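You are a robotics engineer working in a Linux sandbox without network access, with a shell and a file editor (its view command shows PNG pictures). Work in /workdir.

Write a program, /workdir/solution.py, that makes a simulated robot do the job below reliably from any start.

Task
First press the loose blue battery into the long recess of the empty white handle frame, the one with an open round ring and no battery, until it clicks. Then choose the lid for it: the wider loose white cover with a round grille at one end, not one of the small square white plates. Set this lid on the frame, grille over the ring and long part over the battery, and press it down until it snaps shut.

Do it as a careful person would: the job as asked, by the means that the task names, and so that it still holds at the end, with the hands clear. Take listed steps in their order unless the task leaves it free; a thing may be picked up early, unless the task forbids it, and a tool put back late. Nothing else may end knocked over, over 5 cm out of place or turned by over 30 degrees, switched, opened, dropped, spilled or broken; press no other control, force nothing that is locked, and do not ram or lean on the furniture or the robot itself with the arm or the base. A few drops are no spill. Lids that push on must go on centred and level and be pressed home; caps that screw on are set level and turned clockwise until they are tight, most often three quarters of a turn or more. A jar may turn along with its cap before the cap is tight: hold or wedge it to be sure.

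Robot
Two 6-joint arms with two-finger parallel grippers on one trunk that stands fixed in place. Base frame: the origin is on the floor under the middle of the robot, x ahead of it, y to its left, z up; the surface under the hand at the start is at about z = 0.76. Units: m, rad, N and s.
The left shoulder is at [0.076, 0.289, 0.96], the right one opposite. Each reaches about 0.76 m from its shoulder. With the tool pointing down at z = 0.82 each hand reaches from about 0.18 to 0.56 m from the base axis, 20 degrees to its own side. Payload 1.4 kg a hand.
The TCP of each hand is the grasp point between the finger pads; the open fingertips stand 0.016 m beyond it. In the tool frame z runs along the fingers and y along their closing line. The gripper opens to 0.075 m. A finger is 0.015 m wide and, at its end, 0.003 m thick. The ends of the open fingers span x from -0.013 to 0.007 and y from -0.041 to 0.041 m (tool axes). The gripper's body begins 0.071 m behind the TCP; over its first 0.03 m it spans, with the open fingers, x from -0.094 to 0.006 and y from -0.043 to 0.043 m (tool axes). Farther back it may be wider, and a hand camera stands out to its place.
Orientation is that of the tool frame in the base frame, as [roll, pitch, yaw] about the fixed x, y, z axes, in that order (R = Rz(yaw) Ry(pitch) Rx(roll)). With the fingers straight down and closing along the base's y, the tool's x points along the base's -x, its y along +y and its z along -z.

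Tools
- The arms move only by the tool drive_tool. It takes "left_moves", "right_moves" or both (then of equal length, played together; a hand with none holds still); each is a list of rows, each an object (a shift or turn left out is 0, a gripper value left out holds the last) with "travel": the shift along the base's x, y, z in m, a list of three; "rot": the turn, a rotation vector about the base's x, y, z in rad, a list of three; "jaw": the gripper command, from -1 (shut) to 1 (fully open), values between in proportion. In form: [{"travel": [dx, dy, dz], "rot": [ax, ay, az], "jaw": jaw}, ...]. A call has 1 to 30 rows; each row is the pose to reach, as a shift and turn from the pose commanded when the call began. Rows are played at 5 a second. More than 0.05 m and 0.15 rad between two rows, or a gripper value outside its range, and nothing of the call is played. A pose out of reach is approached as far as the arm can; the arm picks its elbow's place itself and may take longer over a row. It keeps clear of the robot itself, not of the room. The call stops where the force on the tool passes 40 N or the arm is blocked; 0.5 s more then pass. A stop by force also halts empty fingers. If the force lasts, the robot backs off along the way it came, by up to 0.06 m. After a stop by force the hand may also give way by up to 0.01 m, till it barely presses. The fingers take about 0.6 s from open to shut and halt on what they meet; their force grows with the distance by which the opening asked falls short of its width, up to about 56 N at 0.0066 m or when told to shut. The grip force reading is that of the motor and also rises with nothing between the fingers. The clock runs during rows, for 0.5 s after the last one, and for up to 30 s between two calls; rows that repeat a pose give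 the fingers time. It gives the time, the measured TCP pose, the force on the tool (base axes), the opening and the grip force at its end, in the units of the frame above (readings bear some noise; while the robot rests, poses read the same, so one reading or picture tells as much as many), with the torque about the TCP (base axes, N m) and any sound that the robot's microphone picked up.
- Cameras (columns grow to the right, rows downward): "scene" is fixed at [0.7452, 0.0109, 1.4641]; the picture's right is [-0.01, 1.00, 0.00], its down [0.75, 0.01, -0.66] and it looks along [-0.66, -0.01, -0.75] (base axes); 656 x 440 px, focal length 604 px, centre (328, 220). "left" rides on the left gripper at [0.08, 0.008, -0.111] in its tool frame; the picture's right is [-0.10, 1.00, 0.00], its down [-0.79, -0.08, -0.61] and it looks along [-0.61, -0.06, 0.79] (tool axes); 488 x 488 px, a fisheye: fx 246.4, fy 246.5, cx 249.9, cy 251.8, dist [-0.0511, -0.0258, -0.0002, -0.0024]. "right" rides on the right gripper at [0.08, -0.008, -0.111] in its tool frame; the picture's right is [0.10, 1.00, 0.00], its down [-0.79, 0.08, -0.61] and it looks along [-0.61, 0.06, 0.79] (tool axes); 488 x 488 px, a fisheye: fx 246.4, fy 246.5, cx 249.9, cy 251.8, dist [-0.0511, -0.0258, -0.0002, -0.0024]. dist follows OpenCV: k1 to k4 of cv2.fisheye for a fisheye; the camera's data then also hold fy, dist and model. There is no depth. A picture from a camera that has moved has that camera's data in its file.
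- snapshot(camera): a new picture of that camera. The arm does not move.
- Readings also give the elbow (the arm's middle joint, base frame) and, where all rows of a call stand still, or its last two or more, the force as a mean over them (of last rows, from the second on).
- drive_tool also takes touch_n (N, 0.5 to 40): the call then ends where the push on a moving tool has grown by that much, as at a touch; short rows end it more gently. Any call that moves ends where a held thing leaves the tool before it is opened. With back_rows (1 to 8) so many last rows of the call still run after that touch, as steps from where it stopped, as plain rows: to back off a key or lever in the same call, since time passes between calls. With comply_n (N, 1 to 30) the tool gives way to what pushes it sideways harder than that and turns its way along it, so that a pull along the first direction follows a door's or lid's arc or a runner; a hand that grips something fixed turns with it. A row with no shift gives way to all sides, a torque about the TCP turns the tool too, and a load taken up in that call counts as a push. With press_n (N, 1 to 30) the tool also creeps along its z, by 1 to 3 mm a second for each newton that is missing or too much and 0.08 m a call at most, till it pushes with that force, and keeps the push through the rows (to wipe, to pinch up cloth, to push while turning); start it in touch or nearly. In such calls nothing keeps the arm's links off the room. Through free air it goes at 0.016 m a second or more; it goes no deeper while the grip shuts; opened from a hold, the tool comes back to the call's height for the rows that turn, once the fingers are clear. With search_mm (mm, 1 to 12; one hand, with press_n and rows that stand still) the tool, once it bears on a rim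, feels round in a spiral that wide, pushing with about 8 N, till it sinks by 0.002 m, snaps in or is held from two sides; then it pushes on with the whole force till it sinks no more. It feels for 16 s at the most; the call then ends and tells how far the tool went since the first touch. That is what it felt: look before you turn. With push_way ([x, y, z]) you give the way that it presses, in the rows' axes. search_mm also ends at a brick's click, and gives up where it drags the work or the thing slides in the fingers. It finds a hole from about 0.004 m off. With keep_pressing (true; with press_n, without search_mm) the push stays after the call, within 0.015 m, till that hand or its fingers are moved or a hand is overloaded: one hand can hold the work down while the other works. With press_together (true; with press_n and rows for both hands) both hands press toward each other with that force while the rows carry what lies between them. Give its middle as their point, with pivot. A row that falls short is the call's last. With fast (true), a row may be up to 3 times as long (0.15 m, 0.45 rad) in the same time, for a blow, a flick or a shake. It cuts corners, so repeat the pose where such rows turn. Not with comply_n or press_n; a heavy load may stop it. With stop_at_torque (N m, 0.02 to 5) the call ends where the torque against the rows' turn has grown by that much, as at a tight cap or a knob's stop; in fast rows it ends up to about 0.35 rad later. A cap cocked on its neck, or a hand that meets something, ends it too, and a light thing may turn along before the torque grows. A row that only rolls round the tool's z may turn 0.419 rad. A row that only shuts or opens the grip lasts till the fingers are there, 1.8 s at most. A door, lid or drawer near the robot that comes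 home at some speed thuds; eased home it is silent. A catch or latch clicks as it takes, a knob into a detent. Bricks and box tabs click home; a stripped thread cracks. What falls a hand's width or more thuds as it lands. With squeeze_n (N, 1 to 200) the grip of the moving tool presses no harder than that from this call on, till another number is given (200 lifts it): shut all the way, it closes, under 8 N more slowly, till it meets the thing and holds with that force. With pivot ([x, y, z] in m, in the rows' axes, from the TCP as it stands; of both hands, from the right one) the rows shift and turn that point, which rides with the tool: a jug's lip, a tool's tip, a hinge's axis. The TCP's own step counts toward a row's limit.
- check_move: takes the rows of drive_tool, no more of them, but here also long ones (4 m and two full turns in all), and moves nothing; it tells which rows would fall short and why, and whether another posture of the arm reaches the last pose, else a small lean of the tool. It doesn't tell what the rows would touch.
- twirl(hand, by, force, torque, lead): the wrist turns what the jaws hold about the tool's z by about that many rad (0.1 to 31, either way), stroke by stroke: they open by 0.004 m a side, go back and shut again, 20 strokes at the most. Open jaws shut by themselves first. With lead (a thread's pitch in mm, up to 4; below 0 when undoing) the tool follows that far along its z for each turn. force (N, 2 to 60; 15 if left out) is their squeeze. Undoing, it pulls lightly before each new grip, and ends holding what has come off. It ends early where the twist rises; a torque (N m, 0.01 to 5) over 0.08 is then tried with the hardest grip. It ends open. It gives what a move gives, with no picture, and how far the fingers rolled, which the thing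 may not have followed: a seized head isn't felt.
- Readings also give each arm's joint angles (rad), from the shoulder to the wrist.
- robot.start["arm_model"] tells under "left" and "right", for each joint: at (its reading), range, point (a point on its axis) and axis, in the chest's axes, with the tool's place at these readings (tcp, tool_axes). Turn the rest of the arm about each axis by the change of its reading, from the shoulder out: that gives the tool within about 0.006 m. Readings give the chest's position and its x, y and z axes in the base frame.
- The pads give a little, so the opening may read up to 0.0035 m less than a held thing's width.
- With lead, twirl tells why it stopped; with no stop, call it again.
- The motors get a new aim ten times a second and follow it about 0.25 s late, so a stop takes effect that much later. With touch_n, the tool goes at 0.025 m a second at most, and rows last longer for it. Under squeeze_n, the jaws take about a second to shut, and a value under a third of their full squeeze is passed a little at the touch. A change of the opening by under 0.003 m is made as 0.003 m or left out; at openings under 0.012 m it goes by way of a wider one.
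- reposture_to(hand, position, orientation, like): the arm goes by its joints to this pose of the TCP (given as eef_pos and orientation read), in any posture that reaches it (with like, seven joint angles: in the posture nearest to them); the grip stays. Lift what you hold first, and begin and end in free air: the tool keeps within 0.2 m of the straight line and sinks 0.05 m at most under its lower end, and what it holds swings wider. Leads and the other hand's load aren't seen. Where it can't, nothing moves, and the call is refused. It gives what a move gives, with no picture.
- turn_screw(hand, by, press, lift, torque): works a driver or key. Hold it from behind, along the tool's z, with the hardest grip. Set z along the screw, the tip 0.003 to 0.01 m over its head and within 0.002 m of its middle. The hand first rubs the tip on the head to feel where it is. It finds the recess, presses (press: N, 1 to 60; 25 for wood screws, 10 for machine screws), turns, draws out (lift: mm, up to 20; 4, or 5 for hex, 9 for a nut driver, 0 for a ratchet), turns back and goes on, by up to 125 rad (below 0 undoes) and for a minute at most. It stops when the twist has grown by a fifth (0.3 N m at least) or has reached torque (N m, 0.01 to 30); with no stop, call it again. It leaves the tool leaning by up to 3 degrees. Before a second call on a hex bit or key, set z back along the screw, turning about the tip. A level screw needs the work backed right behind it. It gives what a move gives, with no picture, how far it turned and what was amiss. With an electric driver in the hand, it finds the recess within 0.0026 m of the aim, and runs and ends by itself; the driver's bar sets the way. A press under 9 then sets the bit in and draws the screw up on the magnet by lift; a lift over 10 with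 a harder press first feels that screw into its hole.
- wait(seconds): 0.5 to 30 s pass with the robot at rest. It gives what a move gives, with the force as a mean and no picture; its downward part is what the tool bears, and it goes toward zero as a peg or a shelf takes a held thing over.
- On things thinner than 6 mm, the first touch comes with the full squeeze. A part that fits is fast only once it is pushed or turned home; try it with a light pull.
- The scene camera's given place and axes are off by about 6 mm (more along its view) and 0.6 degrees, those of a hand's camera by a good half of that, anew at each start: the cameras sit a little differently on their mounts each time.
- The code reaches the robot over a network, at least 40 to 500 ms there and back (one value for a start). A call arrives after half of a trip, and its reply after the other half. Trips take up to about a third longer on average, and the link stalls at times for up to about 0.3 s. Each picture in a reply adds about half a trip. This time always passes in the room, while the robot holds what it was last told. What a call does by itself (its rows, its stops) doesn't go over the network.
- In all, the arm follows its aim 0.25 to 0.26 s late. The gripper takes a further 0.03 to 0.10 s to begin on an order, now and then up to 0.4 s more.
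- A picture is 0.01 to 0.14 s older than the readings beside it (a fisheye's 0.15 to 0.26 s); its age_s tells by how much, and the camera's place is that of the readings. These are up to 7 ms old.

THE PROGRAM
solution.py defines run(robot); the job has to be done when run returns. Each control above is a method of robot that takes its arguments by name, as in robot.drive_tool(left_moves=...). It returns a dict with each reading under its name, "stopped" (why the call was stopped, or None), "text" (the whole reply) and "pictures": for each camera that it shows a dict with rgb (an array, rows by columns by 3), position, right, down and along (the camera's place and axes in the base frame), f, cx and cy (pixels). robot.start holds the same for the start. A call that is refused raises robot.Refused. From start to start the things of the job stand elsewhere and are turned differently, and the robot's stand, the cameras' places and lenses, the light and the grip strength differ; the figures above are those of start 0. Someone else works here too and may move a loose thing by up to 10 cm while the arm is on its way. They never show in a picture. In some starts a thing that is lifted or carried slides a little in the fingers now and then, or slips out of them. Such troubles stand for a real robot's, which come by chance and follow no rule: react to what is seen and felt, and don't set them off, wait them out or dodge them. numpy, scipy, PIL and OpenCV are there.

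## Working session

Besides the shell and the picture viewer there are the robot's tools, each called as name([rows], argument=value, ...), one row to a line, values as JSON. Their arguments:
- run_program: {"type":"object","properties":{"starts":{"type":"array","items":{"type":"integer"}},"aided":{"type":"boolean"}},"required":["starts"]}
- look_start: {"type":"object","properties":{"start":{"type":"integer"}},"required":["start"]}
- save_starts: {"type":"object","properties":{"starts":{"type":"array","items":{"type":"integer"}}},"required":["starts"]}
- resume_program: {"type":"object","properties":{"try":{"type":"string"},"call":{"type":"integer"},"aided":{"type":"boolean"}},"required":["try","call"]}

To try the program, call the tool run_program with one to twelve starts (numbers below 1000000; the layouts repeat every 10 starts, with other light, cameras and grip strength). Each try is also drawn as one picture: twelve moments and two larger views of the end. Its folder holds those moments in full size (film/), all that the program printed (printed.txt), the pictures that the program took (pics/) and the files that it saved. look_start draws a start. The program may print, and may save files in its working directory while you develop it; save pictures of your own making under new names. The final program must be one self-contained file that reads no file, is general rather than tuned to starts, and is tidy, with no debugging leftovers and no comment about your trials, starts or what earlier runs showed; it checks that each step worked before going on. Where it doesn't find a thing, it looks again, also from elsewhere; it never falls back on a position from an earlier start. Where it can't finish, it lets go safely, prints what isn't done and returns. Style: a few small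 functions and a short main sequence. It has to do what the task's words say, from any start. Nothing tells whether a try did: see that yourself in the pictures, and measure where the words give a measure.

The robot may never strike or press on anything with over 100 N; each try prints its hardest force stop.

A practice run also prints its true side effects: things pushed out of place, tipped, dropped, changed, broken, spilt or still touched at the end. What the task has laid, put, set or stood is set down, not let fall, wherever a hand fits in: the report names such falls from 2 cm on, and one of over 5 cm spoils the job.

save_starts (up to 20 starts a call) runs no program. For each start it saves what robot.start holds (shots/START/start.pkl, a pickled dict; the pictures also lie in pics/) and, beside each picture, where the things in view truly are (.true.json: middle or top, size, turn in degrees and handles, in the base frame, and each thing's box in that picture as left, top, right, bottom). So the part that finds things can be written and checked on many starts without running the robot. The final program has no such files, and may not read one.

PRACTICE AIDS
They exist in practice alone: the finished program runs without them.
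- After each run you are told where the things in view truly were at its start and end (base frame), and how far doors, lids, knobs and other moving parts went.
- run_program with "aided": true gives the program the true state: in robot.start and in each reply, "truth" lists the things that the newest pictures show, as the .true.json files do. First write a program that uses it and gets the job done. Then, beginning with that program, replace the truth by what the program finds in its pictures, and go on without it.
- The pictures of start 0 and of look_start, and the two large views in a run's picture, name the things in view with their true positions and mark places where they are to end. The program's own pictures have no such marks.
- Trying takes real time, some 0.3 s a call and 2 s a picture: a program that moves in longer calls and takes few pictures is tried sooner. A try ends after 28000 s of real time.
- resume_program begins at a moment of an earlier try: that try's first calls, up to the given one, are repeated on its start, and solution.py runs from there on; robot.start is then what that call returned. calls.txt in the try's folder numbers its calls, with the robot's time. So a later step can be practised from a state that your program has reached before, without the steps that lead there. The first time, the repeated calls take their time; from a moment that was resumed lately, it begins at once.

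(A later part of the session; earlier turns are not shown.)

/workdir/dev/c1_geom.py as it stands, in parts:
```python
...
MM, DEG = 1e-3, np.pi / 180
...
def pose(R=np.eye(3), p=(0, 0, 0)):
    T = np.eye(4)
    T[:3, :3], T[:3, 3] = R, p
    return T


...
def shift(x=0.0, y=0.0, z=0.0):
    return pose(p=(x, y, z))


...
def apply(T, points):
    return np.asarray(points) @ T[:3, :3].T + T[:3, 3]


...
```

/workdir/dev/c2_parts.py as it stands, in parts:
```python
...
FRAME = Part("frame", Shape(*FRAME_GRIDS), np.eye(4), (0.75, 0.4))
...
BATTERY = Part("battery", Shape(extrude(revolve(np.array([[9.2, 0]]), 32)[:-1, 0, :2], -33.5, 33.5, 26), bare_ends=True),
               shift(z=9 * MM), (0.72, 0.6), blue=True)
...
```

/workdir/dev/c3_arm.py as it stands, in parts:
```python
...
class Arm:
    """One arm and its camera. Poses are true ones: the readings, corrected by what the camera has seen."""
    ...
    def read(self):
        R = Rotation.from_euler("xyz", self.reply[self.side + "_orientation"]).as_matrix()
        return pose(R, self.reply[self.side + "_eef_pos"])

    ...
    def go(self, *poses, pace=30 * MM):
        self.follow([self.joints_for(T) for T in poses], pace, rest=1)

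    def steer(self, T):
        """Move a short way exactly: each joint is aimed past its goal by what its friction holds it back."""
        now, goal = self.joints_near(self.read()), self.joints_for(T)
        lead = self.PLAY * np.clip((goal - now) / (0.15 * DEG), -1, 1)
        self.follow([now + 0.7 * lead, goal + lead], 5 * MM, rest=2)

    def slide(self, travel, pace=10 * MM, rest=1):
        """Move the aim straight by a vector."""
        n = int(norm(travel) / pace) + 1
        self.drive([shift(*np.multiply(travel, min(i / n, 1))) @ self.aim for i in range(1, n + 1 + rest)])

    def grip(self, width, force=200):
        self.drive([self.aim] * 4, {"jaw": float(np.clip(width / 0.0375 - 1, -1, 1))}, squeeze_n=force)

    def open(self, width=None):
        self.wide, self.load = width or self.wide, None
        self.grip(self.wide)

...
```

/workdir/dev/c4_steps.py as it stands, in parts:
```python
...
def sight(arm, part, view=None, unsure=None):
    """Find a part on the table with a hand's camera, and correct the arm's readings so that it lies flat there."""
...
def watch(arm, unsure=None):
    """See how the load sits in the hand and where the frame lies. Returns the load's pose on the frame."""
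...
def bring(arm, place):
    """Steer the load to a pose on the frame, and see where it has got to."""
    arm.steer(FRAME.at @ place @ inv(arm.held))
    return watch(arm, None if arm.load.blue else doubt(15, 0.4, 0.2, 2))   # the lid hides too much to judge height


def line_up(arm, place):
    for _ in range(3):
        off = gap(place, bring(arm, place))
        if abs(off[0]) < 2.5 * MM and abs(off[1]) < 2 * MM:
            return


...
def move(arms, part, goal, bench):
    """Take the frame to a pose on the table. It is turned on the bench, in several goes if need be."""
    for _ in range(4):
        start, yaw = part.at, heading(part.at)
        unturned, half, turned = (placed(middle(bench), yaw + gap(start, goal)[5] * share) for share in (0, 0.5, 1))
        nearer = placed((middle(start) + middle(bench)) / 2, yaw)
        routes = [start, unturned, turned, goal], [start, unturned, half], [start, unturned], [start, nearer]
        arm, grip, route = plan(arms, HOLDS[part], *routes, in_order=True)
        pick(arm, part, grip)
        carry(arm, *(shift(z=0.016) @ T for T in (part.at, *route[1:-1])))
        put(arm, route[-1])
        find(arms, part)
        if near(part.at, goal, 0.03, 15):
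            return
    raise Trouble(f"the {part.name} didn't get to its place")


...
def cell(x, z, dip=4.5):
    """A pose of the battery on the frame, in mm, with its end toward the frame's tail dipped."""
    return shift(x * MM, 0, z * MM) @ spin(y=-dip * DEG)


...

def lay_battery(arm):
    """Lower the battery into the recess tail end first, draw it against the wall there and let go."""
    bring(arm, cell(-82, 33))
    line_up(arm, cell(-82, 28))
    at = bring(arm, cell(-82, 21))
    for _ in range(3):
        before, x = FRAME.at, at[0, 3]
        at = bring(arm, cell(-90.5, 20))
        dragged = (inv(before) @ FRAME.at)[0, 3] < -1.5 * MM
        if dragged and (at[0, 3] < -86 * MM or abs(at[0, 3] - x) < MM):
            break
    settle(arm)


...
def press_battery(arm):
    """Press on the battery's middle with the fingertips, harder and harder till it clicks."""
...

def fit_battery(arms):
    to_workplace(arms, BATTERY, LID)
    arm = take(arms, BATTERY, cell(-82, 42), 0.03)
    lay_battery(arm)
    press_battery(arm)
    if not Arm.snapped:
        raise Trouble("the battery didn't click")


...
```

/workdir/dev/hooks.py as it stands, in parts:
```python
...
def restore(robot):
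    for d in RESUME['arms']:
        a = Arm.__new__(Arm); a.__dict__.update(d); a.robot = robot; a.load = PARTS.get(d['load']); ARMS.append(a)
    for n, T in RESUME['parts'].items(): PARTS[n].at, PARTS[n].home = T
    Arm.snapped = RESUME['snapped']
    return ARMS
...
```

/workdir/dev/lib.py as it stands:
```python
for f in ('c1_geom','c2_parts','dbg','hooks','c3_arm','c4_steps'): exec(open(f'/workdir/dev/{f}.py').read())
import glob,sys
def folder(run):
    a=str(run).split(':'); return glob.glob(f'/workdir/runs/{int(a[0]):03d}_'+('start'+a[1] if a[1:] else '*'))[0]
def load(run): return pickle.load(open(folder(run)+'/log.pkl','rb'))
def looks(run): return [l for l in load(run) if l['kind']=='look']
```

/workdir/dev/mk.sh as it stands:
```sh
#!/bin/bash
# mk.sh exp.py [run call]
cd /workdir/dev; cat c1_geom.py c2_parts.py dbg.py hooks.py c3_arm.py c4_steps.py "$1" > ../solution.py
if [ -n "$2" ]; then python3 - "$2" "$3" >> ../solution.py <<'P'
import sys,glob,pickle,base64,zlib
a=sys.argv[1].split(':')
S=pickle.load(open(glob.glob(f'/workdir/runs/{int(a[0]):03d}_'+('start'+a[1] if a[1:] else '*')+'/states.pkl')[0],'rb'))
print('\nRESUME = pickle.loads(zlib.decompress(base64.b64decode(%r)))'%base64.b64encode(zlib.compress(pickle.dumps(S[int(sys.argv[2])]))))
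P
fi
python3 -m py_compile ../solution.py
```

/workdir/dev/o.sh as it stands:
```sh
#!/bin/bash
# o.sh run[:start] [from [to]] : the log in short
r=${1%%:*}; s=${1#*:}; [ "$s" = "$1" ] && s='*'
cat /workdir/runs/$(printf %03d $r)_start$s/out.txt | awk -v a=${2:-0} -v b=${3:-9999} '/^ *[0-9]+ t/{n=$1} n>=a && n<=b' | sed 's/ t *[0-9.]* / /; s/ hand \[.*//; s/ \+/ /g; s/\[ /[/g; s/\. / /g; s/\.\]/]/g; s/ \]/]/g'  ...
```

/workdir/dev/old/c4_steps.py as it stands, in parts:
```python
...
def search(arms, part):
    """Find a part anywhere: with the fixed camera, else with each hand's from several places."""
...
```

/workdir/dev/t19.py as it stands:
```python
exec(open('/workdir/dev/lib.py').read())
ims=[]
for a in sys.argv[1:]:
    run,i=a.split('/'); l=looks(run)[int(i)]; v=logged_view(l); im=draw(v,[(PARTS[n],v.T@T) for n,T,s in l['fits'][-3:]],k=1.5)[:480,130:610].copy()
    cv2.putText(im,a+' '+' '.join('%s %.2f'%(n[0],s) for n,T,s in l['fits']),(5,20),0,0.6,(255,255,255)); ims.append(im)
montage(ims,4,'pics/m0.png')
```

```bash
cd /workdir; cat > dev/t38.py <<'E'
import glob,re,sys
import numpy as np
out=[]
for d in sorted(glob.glob(sys.argv[1])):
    try: L=open(d+'/out.txt').read().split('\n')
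    except: continue
    last=None; seq=[]
    for l in L:
        if re.match(r' *\d+ t',l):
            m=re.search(r'b\[(.*?)\]',l); w=float(re.search(r' w(\d+\.\d)',l).group(1))
            if 20.5<w<23 and seq: print(d[5:8],d[14:],' | '.join(seq), 'OK' if float(re.search(r'b\[.*?z(-?\d+)',l).group(1))>4.5 else 'WEDGE'); break
            last=(np.array(m.group(1).split(),float), re.search(r'off\[(.*?)\]',l).group(1).split()[2]) if m and 15<w<18.5 else None
        elif 'rel [' in l and last is not None:
            r=np.array(re.search(r'rel \[(.*?)mm',l).group(1).split(),float); a=np.array(re.search(r'\|(.*?)deg',l).group(1).split(),float)
            if last[0][2]<24: seq.append('%.1f h%.1f(%d) p%.1f o%d'%(r[0],r[2]-33*np.sin(np.radians(a[1])),last[0][2],-a[1],float(last[1])))
E
python3 dev/t38.py 'runs/0[6-7][0-9]_start*'
```

```text
060 18 -80.6 h24.6(21) p4.7 o-3 | -86.5 h22.1(19) p4.2 o3 | -86.4 h22.1(19) p3.7 o-1 OK
060 22 -80.6 h24.5(21) p4.8 o4 | -85.7 h22.0(19) p4.7 o3 | -85.5 h22.1(20) p4.3 o1 | -85.8 h21.8(19) p3.7 o-3 OK
060 23 -80.6 h24.2(21) p7.2 o3 | -84.3 h23.7(21) p3.5 o-3 | -86.6 h22.0(19) p4.8 o3 | -86.7 h21.5(19) p3.8 o-2 OK
060 31 -81.8 h22.7(22) p5.7 o6 | -86.3 h23.2(22) p4.8 o4 | -88.2 h23.2(21) p4.2 o4 | -88.0 h22.7(20) p4.9 o4 | -87.8 h22.1(20) p3.9 o-1 OK
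060 36 -82.2 h23.1(22) p6.0 o4 | -88.2 h23.8(21) p3.5 o4 | -87.4 h19.9(18) p2.8 o-4 OK
060 37 -82.1 h22.6(22) p5.7 o5 | -85.8 h23.3(21) p4.5 o3 | -88.1 h23.4(21) p4.5 o4 | -88.7 h22.4(20) p4.2 o4 | -87.9 h20.7(19) p3.6 o-2 OK
060 39 -80.6 h23.6(22) p4.7 o5 | -86.5 h22.6(20) p5.2 o3 | -85.9 h22.0(19) p4.9 o-4 | -85.7 h21.1(19) p3.9 o-3 OK
060 4 -82.2 h25.1(21) p4.0 o6 | -87.0 h25.0(20) p5.4 o6 | -87.5 h22.2(19) p4.6 o-3 | -87.4 h22.1(19) p3.5 o-2 OK
064 40 -81.7 h24.2(21) p6.5 o7 | -84.0 h25.5(21) p4.6 o-2 | -87.3 h23.0(19) p4.3 o4 | -87.3 h23.2(19) p4.3 o5 | -87.2 h23.0(19) p4.0 o0 OK
064 41 -78.6 h22.5(22) p5.4 o4 | -88.2 h22.2(21) p4.0 o3 | -88.5 h21.9(20) p5.1 o3 | -88.5 h21.0(20) p4.7 o-5 OK
064 43 -80.3 h24.6(22) p4.7 o-4 | -87.8 h21.8(20) p5.3 o3 | -87.3 h21.3(19) p5.0 o-6 | -87.6 h21.7(20) p4.3 o-7 | -87.4 h20.1(19) p3.3 o-3 OK
064 44 -82.2 h23.6(21) p6.6 o6 | -85.3 h24.0(21) p4.4 o-3 | -87.6 h23.8(21) p4.4 o4 | -87.4 h18.9(19) p3.0 o3 OK
064 45 -79.6 h25.0(21) p5.5 o-3 | -85.4 h22.1(19) p5.1 o3 | -85.8 h21.6(19) p4.9 o-4 | -85.8 h21.6(20) p4.7 o-3 | -85.7 h21.7(19) p3.8 o-3 OK
064 46 -80.8 h24.5(22) p4.7 o5 | -86.1 h22.4(19) p4.9 o3 | -85.9 h22.2(19) p3.7 o-2 OK
064 47 -81.4 h25.1(21) p4.6 o7 | -87.2 h24.5(21) p5.0 o6 | -87.4 h22.8(19) p4.8 o4 | -87.4 h22.1(19) p3.4 o-1 OK
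065 41 -80.2 h22.4(22) p5.6 o4 | -88.3 h22.0(21) p4.1 o3 | -88.4 h23.4(22) p3.8 o1 | -87.8 h22.2(20) p5.3 o3 | -87.1 h20.9(19) p4.2 o-2 OK
065 48 -79.7 h24.5(21) p5.9 o6 | -86.3 h22.0(19) p4.4 o3 | -86.3 h21.6(19) p3.1 o-2 OK
065 49 -82.3 h24.2(21) p4.6 o6 | -85.1 h24.1(20) p5.0 o5 | -86.1 h23.1(19) p4.4 o4 | -86.2 h22.2(19) p3.3 o-1 OK
065 50 -81.6 h24.7(22) p4.9 o7 | -86.5 h22.5(19) p4.8 o3 | -86.3 h22.6(19) p4.1 o3 | -86.4 h21.9(19) p3.5 o-1 OK
065 51 -80.9 h23.4(22) p4.4 o-5 | -87.9 h23.1(21) p4.5 o3 | -88.0 h22.8(21) p4.5 o4 | -87.6 h22.8(20) p4.8 o2 | -86.9 h21.3(19) p3.9 o-1 OK
067 42 -82.0 h24.4(21) p4.6 o6 | -86.1 h23.8(19) p5.0 o4 | -85.9 h22.1(19) p3.2 o-1 OK
067 48 -82.8 h23.9(21) p4.9 o6 | -87.5 h23.5(21) p4.0 o5 | -87.1 h20.4(19) p3.2 o-2 OK
067 53 -88.4 h21.7(21) p4.5 o2 | -87.2 h19.4(19) p3.7 o-4 OK
067 54 -82.5 h23.8(21) p4.7 o3 | -87.7 h22.3(20) p4.9 o3 | -87.8 h22.0(19) p4.9 o3 | -87.8 h21.7(19) p4.4 o2 | -87.1 h21.4(19) p3.9 o-2 OK
067 55 -81.0 h25.0(23) p4.7 o6 | -86.5 h24.7(21) p5.0 o5 | -87.8 h23.4(21) p4.1 o5 | -87.2 h21.9(19) p3.8 o-2 OK
068 56 -81.8 h24.6(21) p4.8 o6 | -86.6 h23.2(19) p4.2 o5 | -86.5 h22.5(19) p3.5 o-1 OK
068 57 -80.6 h24.4(22) p5.3 o5 | -85.8 h24.4(21) p5.3 o5 | -85.8 h24.3(21) p5.7 o-2 | -87.0 h24.7(21) p5.0 o-3 | -87.1 h24.7(22) p3.6 o1 OK
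068 58 -81.3 h23.8(22) p4.7 o5 | -87.5 h23.0(20) p4.9 o3 | -87.6 h21.7(19) p4.1 o2 | -86.7 h21.5(19) p3.5 o-2 OK
068 59 -80.8 h24.0(21) p4.1 o6 | -86.5 h22.5(19) p4.5 o4 | -86.2 h22.7(19) p4.6 o4 | -86.2 h22.3(20) p4.6 o4 | -86.2 h23.0(19) p4.5 o-3 OK
068 60 -81.4 h24.7(21) p4.2 o6 | -87.4 h24.4(20) p5.2 o5 | -87.4 h24.3(20) p5.3 o4 | -87.5 h24.4(20) p5.2 o0 | -87.4 h24.2(21) p3.3 o1 WEDGE
070 61 -82.8 h23.4(22) p6.0 o6 | -87.7 h24.5(22) p3.7 o-3 | -88.4 h23.0(20) p4.1 o4 | -88.4 h23.9(20) p5.2 o4 | -88.3 h22.3(20) p3.0 o0 OK
070 62 -77.9 h24.4(22) p4.3 o-3 | -81.3 h23.6(21) p5.2 o7 | -86.1 h21.3(19) p4.6 o3 | -85.8 h21.2(19) p3.9 o-3 OK
070 63 -81.8 h23.3(21) p4.6 o0 | -86.5 h22.8(20) p4.5 o3 | -85.6 h21.2(19) p3.6 o-2 OK
070 64 -80.8 h24.4(22) p4.9 o5 | -86.5 h24.1(21) p4.5 o5 | -87.7 h23.6(20) p5.1 o4 | -87.0 h22.8(19) p5.0 o-3 | -87.1 h21.6(19) p3.9 o-1 OK
072 65 -80.9 h23.5(22) p5.0 o6 | -87.3 h22.9(21) p4.2 o4 | -87.2 h22.9(22) p3.2 o0 WEDGE
072 66 -82.0 h24.0(21) p5.1 o4 | -86.5 h22.0(20) p4.8 o4 | -86.0 h20.6(19) p3.2 o-3 OK
072 67 -81.5 h23.3(21) p6.0 o6 | -85.1 h24.1(21) p4.7 o4 | -86.9 h24.2(21) p5.6 o5 | -87.0 h24.1(21) p5.3 o-2 | -87.0 h23.8(22) p3.7 o1 WEDGE
072 68 -82.0 h22.8(22) p5.3 o3 | -88.1 h22.6(21) p3.8 o3 | -87.6 h20.0(19) p3.5 o-3 OK
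072 69 -81.3 h24.9(20) p4.7 o5 | -86.1 h23.5(19) p4.8 o5 | -86.0 h22.7(19) p3.9 o-1 OK
072 70 -82.1 h23.2(23) p5.2 o4 | -88.0 h22.7(21) p4.5 o3 | -88.5 h21.8(20) p4.7 o-1 | -88.5 h20.9(20) p3.4 o-2 OK
072 71 -80.3 h24.5(21) p4.8 o4 | -87.8 h22.9(20) p4.4 o4 | -87.2 h21.8(19) p3.8 o-1 OK
072 72 -81.3 h24.7(22) p4.6 o7 | -86.8 h22.8(20) p4.7 o4 | -86.1 h22.2(20) p4.1 o4 | -86.2 h22.1(20) p4.1 o5 | -86.3 h22.0(19) p3.8 o-3 OK
072 73 -78.1 h24.5(22) p5.9 o3 | -85.9 h21.0(19) p4.9 o2 | -85.9 h20.8(19) p5.0 o1 OK
072 74 -80.5 h23.3(22) p5.9 o4 | -88.3 h22.4(22) p4.7 o4 | -88.2 h20.9(20) p4.9 o2 | -87.9 h21.7(20) p4.2 o2 | -87.1 h19.8(19) p3.2 o-3 OK
072 75 -80.9 h25.1(21) p5.2 o5 | -85.3 h23.5(19) p4.1 o4 | -85.3 h23.4(19) p4.2 o6 | -85.3 h23.3(20) p4.2 o6 | -85.2 h23.6(20) p3.8 o-1 OK
072 76 -86.9 h21.0(19) p4.7 o2 OK
```

```bash
cd /workdir; cat > dev/e3.py <<'E'


def head(at): return apply(at, (0.033, 0, 0))[2] / MM
def aim_at(arm, back, down):
    """aim relative to where the hand is"""
    d = FRAME.at[:3, :3] @ [-back * MM, 0, -down * MM]
    arm.slide((arm.read() - arm.aim)[:3, 3] + d, pace=4 * MM, rest=2)
def main(robot):
    arms = restore(robot); arm = arms[0]; arm.load = BATTERY
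    print('H %.1f' % head(watch(arm)))
    for back, down in (10, 4), (10, 4), (2, 12), (10, 12), (2, 18):
        aim_at(arm, back, down)
        print('H', back, down, '%.1f' % head(watch(arm)))
E
bash dev/mk.sh e3.py 68:60 71
```

```text
(no output)
```

resume_program(try="068_start60", call=71, aided=true)

```text
start 60: the program ran to its end; ended at 149 s after 12 calls; force stops 0; side effects: cell s1 is still touched; picture: runs/078_start60/film.png
truly, at the start (base frame, m): handle frame middle [0.338, -0.043, 0.771], turned -103.0 degrees; rear shell middle [0.387, -0.2, 0.779], turned 90.0 degrees; battery cell middle [0.335, 0.17, 0.769], turned 90.0 degrees; screw tray middle [0.619, 0.028, 0.773], turned 94.0 degrees; screw tray middle [0.638, 0.115, 0.773], turned 96.0 degrees
truly, at the end (base frame, m): handle frame middle [0.364, 0.005, 0.771], turned 85.0 degrees; battery cell middle [0.399, 0.002, 0.777], turned 88.0 degrees; rear shell middle [0.387, -0.2, 0.779], turned 90.0 degrees; screw tray middle [0.619, 0.028, 0.773], turned 94.0 degrees; screw tray middle [0.638, 0.115, 0.773], turned 96.0 degrees; motor plug middle [0.535, -0.379, 0.763], turned -130.0 degrees; motor lead middle [0.555, -0.392, 0.775]; fan rotor middle [0.588, -0.422, 0.793], turned to 0.0 degrees (shut 0.0, open 360.0); motor housing middle [0.588, -0.422, 0.773], turned -135.0 degrees; driver bit middle [0.623, 0.315, 0.778], turned to 0.0 degrees (shut 0.0, open 360.0); cooling plate middle [0.669, -0.451, 0.762], turned 82.0 degrees
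truly, parts that move: fan rotor turns from 0 (shut) to 360 (open) degrees: 0 at the start, 0 to 0 on the way, 0 at the end; driver bit turns from 0 (shut) to 360 (open) degrees: 0 at the start, 0 to 0 on the way, 0 at the end
H 24.2
H 10 4 22.3
H 10 4 19.8
H 2 12 20.1
H 10 12 19.9
H 2 18 19.8
```

```bash
cd /workdir; B=1 W=150 bash dev/o.sh 78 | grep -v "see\|^H"; bash dev/mk.sh e3.py 72:67 104
```

```text
 rel [-87.3 -0.1 22.4 mm | -0.0 -3.1 0.5 deg]
 73 l p[392 -2 797] off[-4 -0 3] F[-4 4 0] w16.6 F[304 8] 179 b[-87.5 1.4 20] y0 t4 z9
 rel [-88.2 2.0 20.9 mm | -0.2 -2.5 0.5 deg]
 75 l p[398 -5 796] off[-4 -2 3] F[-4 3 1] w16.6 F[311 9] 176 b[-86.6 0.6 20] y2 t4 z8
 rel [-87.8 1.5 19.3 mm | -0.1 -0.8 2.9 deg]
 77 l p[398 -5 794] off[-2 -0 11] F[-4 4 2] w16.6 F[311 10] 175 b[-86.7 0.9 18] y3 t4 z7
 rel [-87.7 1.2 19.2 mm | -0.3 -1.6 3.5 deg]
 79 l p[400 -5 794] off[-8 1 12] F[-8 4 5] w16.6 F[312 10] 175 b[-87.7 0.8 19] y3 t5 z7
 rel [-87.7 1.1 18.8 mm | -1.2 -2.0 3.8 deg]
 81 l p[400 -6 793] off[-2 -1 16] F[4 -3 6] w16.6 F[313 10] 175 b[-86.7 0.9 17] y3 t4 z6
 rel [-87.5 0.9 18.5 mm | -1.2 -2.4 4.0 deg]
```

resume_program(try="072_start67", call=104, aided=true)

```text
start 67: the program ran to its end; ended at 199 s after 12 calls; force stops 0; side effects: frame is still touched; cell s1 is still touched; picture: runs/079_start67/film.png
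truly, at the start (base frame, m): handle frame middle [0.261, -0.029, 0.771], turned -165.0 degrees; rear shell middle [0.387, -0.25, 0.779], turned 90.0 degrees; battery cell middle [0.335, 0.12, 0.769], turned 90.0 degrees; screw tray middle [0.619, -0.022, 0.773], turned 94.0 degrees; screw tray middle [0.638, 0.065, 0.773], turned 96.0 degrees; driver bit middle [0.623, 0.265, 0.778], turned to 0.0 degrees (shut 0.0, open 360.0); vane wheel middle [0.438, 0.42, 0.783], turned to 0.0 degrees (shut 0.0, open 360.0); fan rotor middle [0.588, -0.472, 0.793], turned to 0.0 degrees (shut 0.0, open 360.0); motor housing middle [0.588, -0.472, 0.773], turned -135.0 degrees
truly, at the end (base frame, m): handle frame middle [0.358, 0.011, 0.771], turned 91.0 degrees; battery cell middle [0.393, 0.012, 0.779], turned 91.0 degrees; rear shell middle [0.387, -0.25, 0.779], turned 90.0 degrees; screw tray middle [0.619, -0.022, 0.773], turned 94.0 degrees; screw tray middle [0.638, 0.065, 0.773], turned 96.0 degrees; motor plug middle [0.535, -0.429, 0.763], turned -130.0 degrees; driver bit middle [0.623, 0.265, 0.778], turned to 0.0 degrees (shut 0.0, open 360.0); motor lead middle [0.555, -0.442, 0.775]; fan rotor middle [0.588, -0.472, 0.793], turned to 0.0 degrees (shut 0.0, open 360.0); motor housing middle [0.588, -0.472, 0.773], turned -135.0 degrees; fan rotor middle [0.745, -0.173, 0.793], turned to 0.0 degrees (shut 0.0, open 360.0); motor housing middle [0.745, -0.173, 0.773], turned 142.0 degrees; vane wheel middle [0.438, 0.42, 0.783], turned to 0.0 degrees (shut 0.0, open 360.0); driver lever middle [0.719, 0.297, 0.802], turned to -0.0 degrees (shut 0.0, open 7.0); electric screwdriver middle [0.728, 0.3, 0.778], turned 109.0 degrees
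truly, parts that move: driver bit turns from 0 (shut) to 360 (open) degrees: 0 at the start, 0 to 0 on the way, 0 at the end; vane wheel turns from 0 (shut) to 360 (open) degrees: 0 at the start, 0 to 0 on the way, 0 at the end; fan rotor turns from 0 (shut) to 360 (open) degrees: 0 at the start, 0 to 0 on the way, 0 at the end; fan rotor turns from 0 (shut) to 360 (open) degrees: 0 at the start, 0 to 0 on the way, 0 at the end; fan rotor turns from 0 (shut) to 360 (open) degrees: 0 at the start, 0 to 0 on the way, 0 at the end; driver lever turns from 0 (shut) to 7 (open) degrees: -0 at the start, -0 to -0 on the way, -0 at the end
H 23.9
H 10 4 21.9
H 10 4 20.9
H 2 12 21.0
H 10 12 20.8
H 2 18 20.9
```

```bash
cd /workdir; B=1 W=150 bash dev/o.sh 79 | grep -v "see\|^H"
```

```text
 rel [-86.9 -1.5 21.8 mm | 0.8 -3.6 0.8 deg]
106 l p[396 4 790] off[-5 1 2] F[-4 3 0] w16.9 F[301 11] -179 b[-87.5 -1.4 20] y1 t6 z8
 rel [-88.2 -0.8 20.4 mm | 0.5 -2.7 0.7 deg]
108 l p[400 3 789] off[-5 -1 3] F[-8 4 2] w16.9 F[306 11] -179 b[-86.5 -0.4 19] y1 t6 z7
 rel [-87.3 -0.3 19.3 mm | 0.5 -2.7 0.5 deg]
110 l p[400 2 789] off[-2 -1 11] F[2 -4 5] w16.9 F[307 10] -179 b[-86.5 -0.4 19] y1 t6 z7
 rel [-87.2 -0.3 19.4 mm | 0.6 -2.6 0.4 deg]
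112 l p[401 3 789] off[-9 0 11] F[-7 3 5] w16.9 F[307 10] -179 b[-86.5 -0.4 19] y0 t6 z7
 rel [-87.5 -0.2 19.0 mm | 0.1 -3.1 0.4 deg]
114 l p[401 2 789] off[-2 -1 18] F[3 -5 7] w16.9 F[307 10] -179 b[-86.5 -0.4 19] y0 t6 z7
 rel [-87.3 -0.3 19.1 mm | 0.5 -3.1 0.3 deg]
```

```bash
cd /workdir; python3 - <<'E'
p='dev/c4_steps.py'; s=open(p).read()
a=s.index("def lay_battery(arm):"); b=s.index("    for _ in range(4):\n        arm.open(0.022)")
s=s[:a]+'''def head_height(at):
    return apply(at, (0.033, 0, 0))[2]


def lay_battery(arm):
    """Set the battery's head on the wall before the recess, draw it back till the head sinks in, and let go."""
    bring(arm, cell(-82, 33))
    line_up(arm, cell(-82, 28))
    on_wall = head_height(bring(arm, cell(-82, 21)))
    bring(arm, cell(-90.5, 20))
    for _ in range(3):
        arm.slide((arm.read() - arm.aim)[:3, 3] + FRAME.at[:3, :3] @ [-0.009, 0, -0.005], pace=4 * MM, rest=2)
        if head_height(watch(arm)) < on_wall - 1.5 * MM:
            break
'''+s[b:]
s=s.replace('''def fit_battery(arms):''','''def free_battery(arm):
    """Grip a battery that has wedged in the recess, and lever its tail up against the frame's ring."""
    hand = pose((inv(FRAME.at) @ arm.pose())[:3, :3]) @ shift(0, 0, -0.0125)
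    arm.open(0.022)
    for height in 36, 19:
        arm.steer(FRAME.at @ cell(-86.5, height, 0) @ hand)
        sight(arm, FRAME)
    arm.grip(0)
    arm.load, arm.held = BATTERY, inv(arm.pose()) @ FRAME.at @ cell(-86.5, 18, 11)
    for place in cell(-86.5, 24, 2), cell(-86.5, 29, -5), cell(-86.5, 36, -5):
        arm.steer(FRAME.at @ place @ inv(arm.held))
    watch(arm)


def fit_battery(arms):''')
open(p,'w').write(s)
E
cat > dev/e3.py <<'E'


def main(robot):
    arms = restore(robot); arm = arms[0]
    free_battery(arm)
    lay_battery(arm)
    press_battery(arm)
    print('SNAP', Arm.snapped)
E
bash dev/mk.sh e3.py 72:65 73
```

```text
(no output)
```

resume_program(try="072_start65", call=73, aided=true)

```text
start 65: the program ran to its end; ended at 201 s after 40 calls; force stops 0; side effects: none; picture: runs/080_start65/film.png
truly, at the start (base frame, m): handle frame middle [0.332, 0.045, 0.771], turned -13.0 degrees; rear shell middle [0.387, -0.15, 0.779], turned 90.0 degrees; battery cell middle [0.335, 0.22, 0.769], turned 90.0 degrees; fan button middle [0.352, 0.055, 0.768], slid to -0.0 (shut 0.0, open 0.001); fan rotor middle [0.588, -0.372, 0.793], turned to 0.0 degrees (shut 0.0, open 360.0); motor housing middle [0.588, -0.372, 0.773], turned -135.0 degrees; screw tray middle [0.619, 0.078, 0.773], turned 94.0 degrees; screw tray middle [0.638, 0.165, 0.773], turned 96.0 degrees; vane wheel middle [0.438, 0.52, 0.783], turned to 0.0 degrees (shut 0.0, open 360.0)
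truly, at the end (base frame, m): handle frame middle [0.351, -0.012, 0.771], turned 91.0 degrees; battery cell middle [0.386, -0.012, 0.771], turned 91.0 degrees; rear shell middle [0.387, -0.15, 0.779], turned 90.0 degrees; screw tray middle [0.619, 0.078, 0.773], turned 94.0 degrees; screw tray middle [0.638, 0.165, 0.773], turned 96.0 degrees; fan rotor middle [0.588, -0.372, 0.793], turned to 0.0 degrees (shut 0.0, open 360.0); motor housing middle [0.588, -0.372, 0.773], turned -135.0 degrees; driver bit middle [0.623, 0.365, 0.778], turned to 0.0 degrees (shut 0.0, open 360.0)
truly, parts that move: fan button slides from 0 (shut) to 1 (open) mm: -0 at the start, -0 to -0 on the way, -0 at the end; fan rotor turns from 0 (shut) to 360 (open) degrees: 0 at the start, 0 to 0 on the way, 0 at the end; vane wheel turns from 0 (shut) to 360 (open) degrees: 0 at the start, 0 to 0 on the way, 0 at the end; driver bit turns from 0 (shut) to 360 (open) degrees: 0 at the start, 0 to 0 on the way, 0 at the end
SNAP True
```

```bash
cd /workdir; B=1 W=150 bash dev/o.sh 80
```

```text
 74 l p[379 -15 830] off[-3 3 -8] F[0 0 -2] w22.1 F[296 -13] -179 b[-86.5 -0.4 18] y-1 t18 z0
 75 l p[380 -18 809] off[3 -1 7] F[0 0 2] w22.1 F[296 -13] -179 b[-86.5 -0.4 18] y-1 t18 z0
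 see frame f0.92 #0 fix [-0.0 -0.0 -0.2 mm | -0.2 0.2 0.0 deg] moved [-1.3 -0.5] -0.3
 77 l p[378 -19 792] off[4 -0 7] F[1 1 2] w22.1 F[296 -13] -179 b[-86.5 -0.4 18] y-1 t18 z0
 see frame f0.87 #1 fix [0.0 0.1 0.1 mm | 0.4 -0.1 0.0 deg] moved [-0.5 -0.6] -0.0
 79 l p[378 -19 792] off[4 -0 7] F[-1 1 2] w16.8 F[296 -12] -179 b[-85.5 -0.4 18] y0 t18 z0
 80 l p[375 -18 795] off[-1 2 -6] F[4 -3 -2] w16.8 F[296 -12] -179 b[-83.5 -0.4 22] y-2 t14 z10
 81 l p[373 -17 800] off[-1 3 -6] F[4 -4 -2] w16.8 F[296 -12] -179 b[-83.5 -0.4 28] y-3 t13 z15
 82 l p[373 -17 806] off[-3 4 -9] F[0 0 -4] w16.8 F[296 -12] -179 b[-83.5 -1.4 34] y-3 t14 z22
 see frame b1.00 f0.89 #2 fix [0.0 0.1 -2.0 mm | 0.4 -0.3 0.0 deg] moved [2.1 0.5] 0.8
 rel [-84.0 -0.7 33.8 mm | 0.0 3.6 -2.3 deg]
 84 l p[371 -16 805] off[-2 1 1] F[-4 4 -0] w16.8 F[296 -12] -179 b[-79.5 -0.5 31] y1 t13 z17
 see frame b1.06 f0.92 #3 fix [-0.1 -0.0 1.2 mm | -0.1 0.7 0.0 deg] moved [-0.4 0.6] 0.2
 rel [-82.5 -0.5 29.7 mm | -0.4 -5.4 -0.0 deg]
 86 l p[369 -15 800] off[-1 3 -6] F[4 -3 -2] w16.8 F[296 -12] -179 b[-78.6 -3.5 26] y1 t13 z13
 see frame b0.90 f0.89 #4 fix [0.0 -0.0 0.3 mm | -0.3 -0.1 -0.0 deg] moved [-1.1 -1.2] -0.3
 rel [-84.5 -3.5 24.6 mm | -1.0 -7.4 0.2 deg]
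 88 l p[365 -17 801] off[-1 3 -6] F[4 -3 -1] w16.8 F[296 -12] -179 b[-74.5 -1.6 27] y1 t13 z15
 see frame b1.00 f0.85 #5 fix [0.1 0.1 -0.5 mm | 0.8 -0.7 0.0 deg] moved [0.4 0.1] 0.0
 rel [-79.4 -1.5 25.8 mm | 0.4 -5.2 0.3 deg]
 90 l p[366 -17 801] off[-1 1 2] F[-4 5 -0] w16.8 F[296 -12] -179 b[-75.5 -1.6 28] y1 t13 z17
 see frame b0.89 f0.91 #6 fix [0.0 -0.0 -0.9 mm | -0.2 -0.2 -0.0 deg] moved [-0.1 0.3] -0.1
 rel [-82.8 -1.2 25.8 mm | -0.5 -5.6 -0.2 deg]
 92 l p[365 -17 797] off[-1 3 -3] F[4 -4 -1] w16.8 F[296 -12] -179 b[-74.5 -1.6 24] y1 t12 z13
 see frame b1.03 f0.88 #7 fix [0.0 0.0 0.4 mm | 0.3 -0.3 0.0 deg] moved [0.1 -0.6] 0.2
 rel [-79.8 -1.8 21.9 mm | -0.2 -5.0 0.2 deg]
 94 l p[374 -18 796] off[-3 -1 5] F[-4 3 2] w16.8 F[296 -12] -179 b[-82.5 1.5 24] y1 t13 z13
 see frame b0.88 f0.91 #8 fix [-0.1 -0.0 -0.2 mm | -0.2 0.9 0.0 deg] moved [1.6 1.9] 0.1
 rel [-90.1 1.7 21.6 mm | -0.1 -4.1 -0.0 deg]
 96 l p[380 -18 794] off[-3 -0 2] F[-4 3 -0] w16.8 F[297 -12] -179 b[-87.5 1.6 20] y1 t12 z9
 see frame b0.99 f0.89 #9 fix [-0.1 0.1 0.3 mm | 0.5 0.4 -0.0 deg] moved [1.6 -0.4] 0.2
 rel [-92.3 1.6 19.2 mm | 0.0 -3.0 0.2 deg]
 98 l p[381 -17 794] off[-2 1 2] F[-3 3 0] w21.8 F[298 -13] -179 b[-86.5 -0.4 18] y1 t12 z8
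 99 l p[381 -16 812] off[-2 2 -8] F[-1 -0 -3] w21.8 F[298 -13] -179 b[-86.5 -0.4 18] y1 t17 z7
100 l p[381 -17 814] off[-2 1 -6] F[1 -1 -0] w9.6 F[298 -13] -179 b[-86.5 -0.4 18] y1 t17 z7
101 l p[381 -17 809] off[1 -3 6] F[-1 -0 1] w9.6 F[298 -13] -179 b[-86.5 -0.4 18] y1 t17 z7
 see frame f0.91 #10 fix [-0.0 -0.0 0.1 mm | -0.3 0.2 0.0 deg] moved [-0 -0.5] -0.1
103 l p[381 -17 805] off[1 -2 8] F[-0 -0 2] w9.6 F[298 -13] -179 b[-86.5 -0.4 18] y0 t12 z7
 see frame f0.89 #11 fix [-0.0 -0.0 0.1 mm | -0.1 0.2 0.0 deg] moved [0.1 0.2] 0.1
105 l p[381 -17 804] off[1 -3 14] F[-2 1 5] w9.6 F[298 -13] -179 b[-86.5 -0.4 17] y0 t12 z5
106 l p[381 -17 802] off[1 -3 19] F[-1 -1 7] w9.6 F[298 -13] -179 b[-86.5 -0.4 16] y0 t12 z3
107 l p[381 -18 800] off[1 -3 23] F[-2 1 9] w9.6 F[298 -13] -179 b[-86.5 -0.4 15] y-1 t13 z1
108 l p[381 -18 800] off[1 -4 28] F[-4 2 10] w9.6 F[299 -13] -179 b[-86.5 0.6 15] y-1 t13 z1
109 l p[382 -18 799] off[2 -4 34] F[-2 1 13] w9.9 F[299 -14] -179 b[-86.5 -0.4 15] y-1 t14 z1
110 l p[383 -19 796] off[3 -4 36] F[-3 1 15] w9.9 ['heard: snap'] F[300 -14] -179 b[-86.5 -0.4 11] y0 t13 z0
111 l p[383 -19 795] off[3 -4 44] F[-3 3 18] w9.9 F[300 -14] -179 b[-86.5 -0.4 11] y0 t13 z0
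112 l p[381 -16 828] off[-2 2 -7] F[-1 0 -1] w9.6 F[300 -13] -179 b[-86.5 0.6 11] y0 t14 z0
SNAP True
```

```bash
cd /workdir; python3 dev/t19.py 80/2 80/4 80/6 80/8
```

```text
(no output)
```

View /workdir/pics/m0.png

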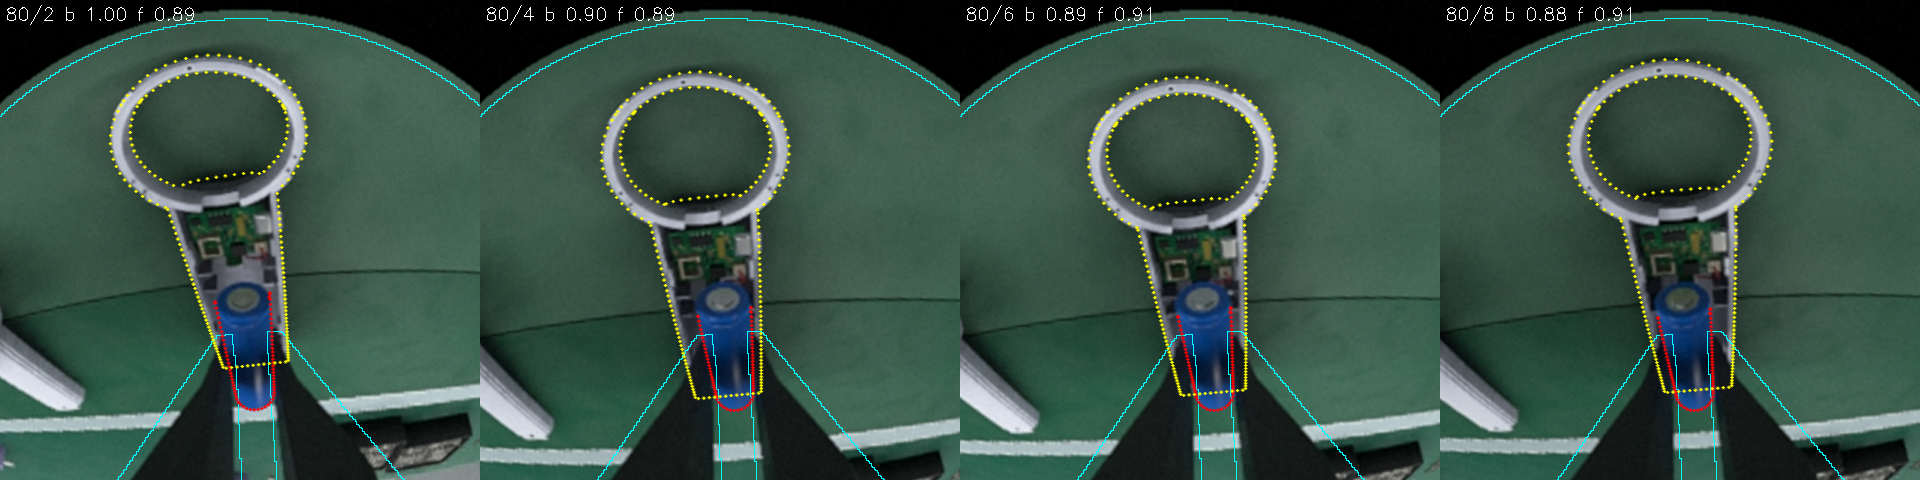

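```bash
cd /workdir; sed -n '/^class Shape/,/^def shell/p' dev/c1_geom.py; python3 dev/t19.py 72:65/11 72:65/14 72:66/14 72:70/14
```

```text
class Shape:
    """A surface of quads, made of swept grids, that knows its outline in a view."""

    def __init__(self, *grids, bare_ends=False):
        quads, ends, pairs = [], [], []
        for g in grids:
            g, h = g * MM, np.roll(g, -1, 1) * MM
            q = np.stack([g[:-1], g[1:], h[1:], h[:-1]], 2)
            face = sum(map(len, quads)) + np.arange(q[..., 0, 0].size).reshape(q.shape[:2])
            q = q.reshape(-1, 4, 3)
            outward = (np.cross(q[:, 2] - q[:, 0], q[:, 3] - q[:, 1]) * q.mean(1)).sum() > 0
            quads.append(q if outward else q[:, ::-1])
            for a, b, i, j in (g[:-1], g[1:], face, np.roll(face, 1, 1)), (g[1:-1], h[1:-1], face[:-1], face[1:]):
                ends.append(np.stack([a, b], 2).reshape(-1, 2, 3))
                pairs.append(np.c_[i.ravel(), j.ravel()])
        self.quads, self.ends, self.pairs = map(np.concatenate, (quads, ends, pairs))
        q = self.quads
        self.normals = unit(np.cross(q[:, 2] - q[:, 0], q[:, 3] - q[:, 1]))
        self.shown = ~(bare_ends & (abs(self.normals[:, 0]) > 0.9))
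        self.middle = (q.min((0, 1)) + q.max((0, 1))) / 2

    def facing(self, T):
        return self.shown & (((inv(T)[:3, 3] - self.quads.mean(1)) * self.normals).sum(1) > 0)

    def mask(self, view, T, zoom=1):
        return paint(view.project(apply(T, self.quads[self.facing(T)])) * zoom, np.multiply(view.clear.shape, zoom))

    def outline(self, view, T):
        """Points of the outline: on the shape, in the picture, their outward normals and weights."""
        sides = self.facing(T)[self.pairs]
        rim = np.flatnonzero(sides[:, 0] != sides[:, 1])
        P = self.ends[rim].mean(1)
        uv = view.project(apply(T, P))
        along = np.diff(view.project(apply(T, self.ends[rim])), axis=1)[:, 0]
        n = unit(along[:, ::-1] * [1, -1])
        out = view.project(apply(T, P + MM * self.normals[self.pairs[rim]].sum(1))) - uv
        n *= np.sign((n * out).sum(1))[:, None]
        inside = self.mask(view, T, 2)
        free = sample(inside, 2 * (uv + 1.2 * n)) + sample(inside, 2 * (uv + 3.5 * n)) == 0
        self.rim = rim[free]  # DEV
        return P[free], uv[free], n[free], np.minimum(norm(along[free], axis=1) / 5, 1)


def paint(polygons, size):
    mask = np.zeros(size, np.uint8)
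    for corners in np.round(polygons * 16).astype(np.int32):
        cv2.fillConvexPoly(mask, corners, 1, shift=4)
    return mask
```

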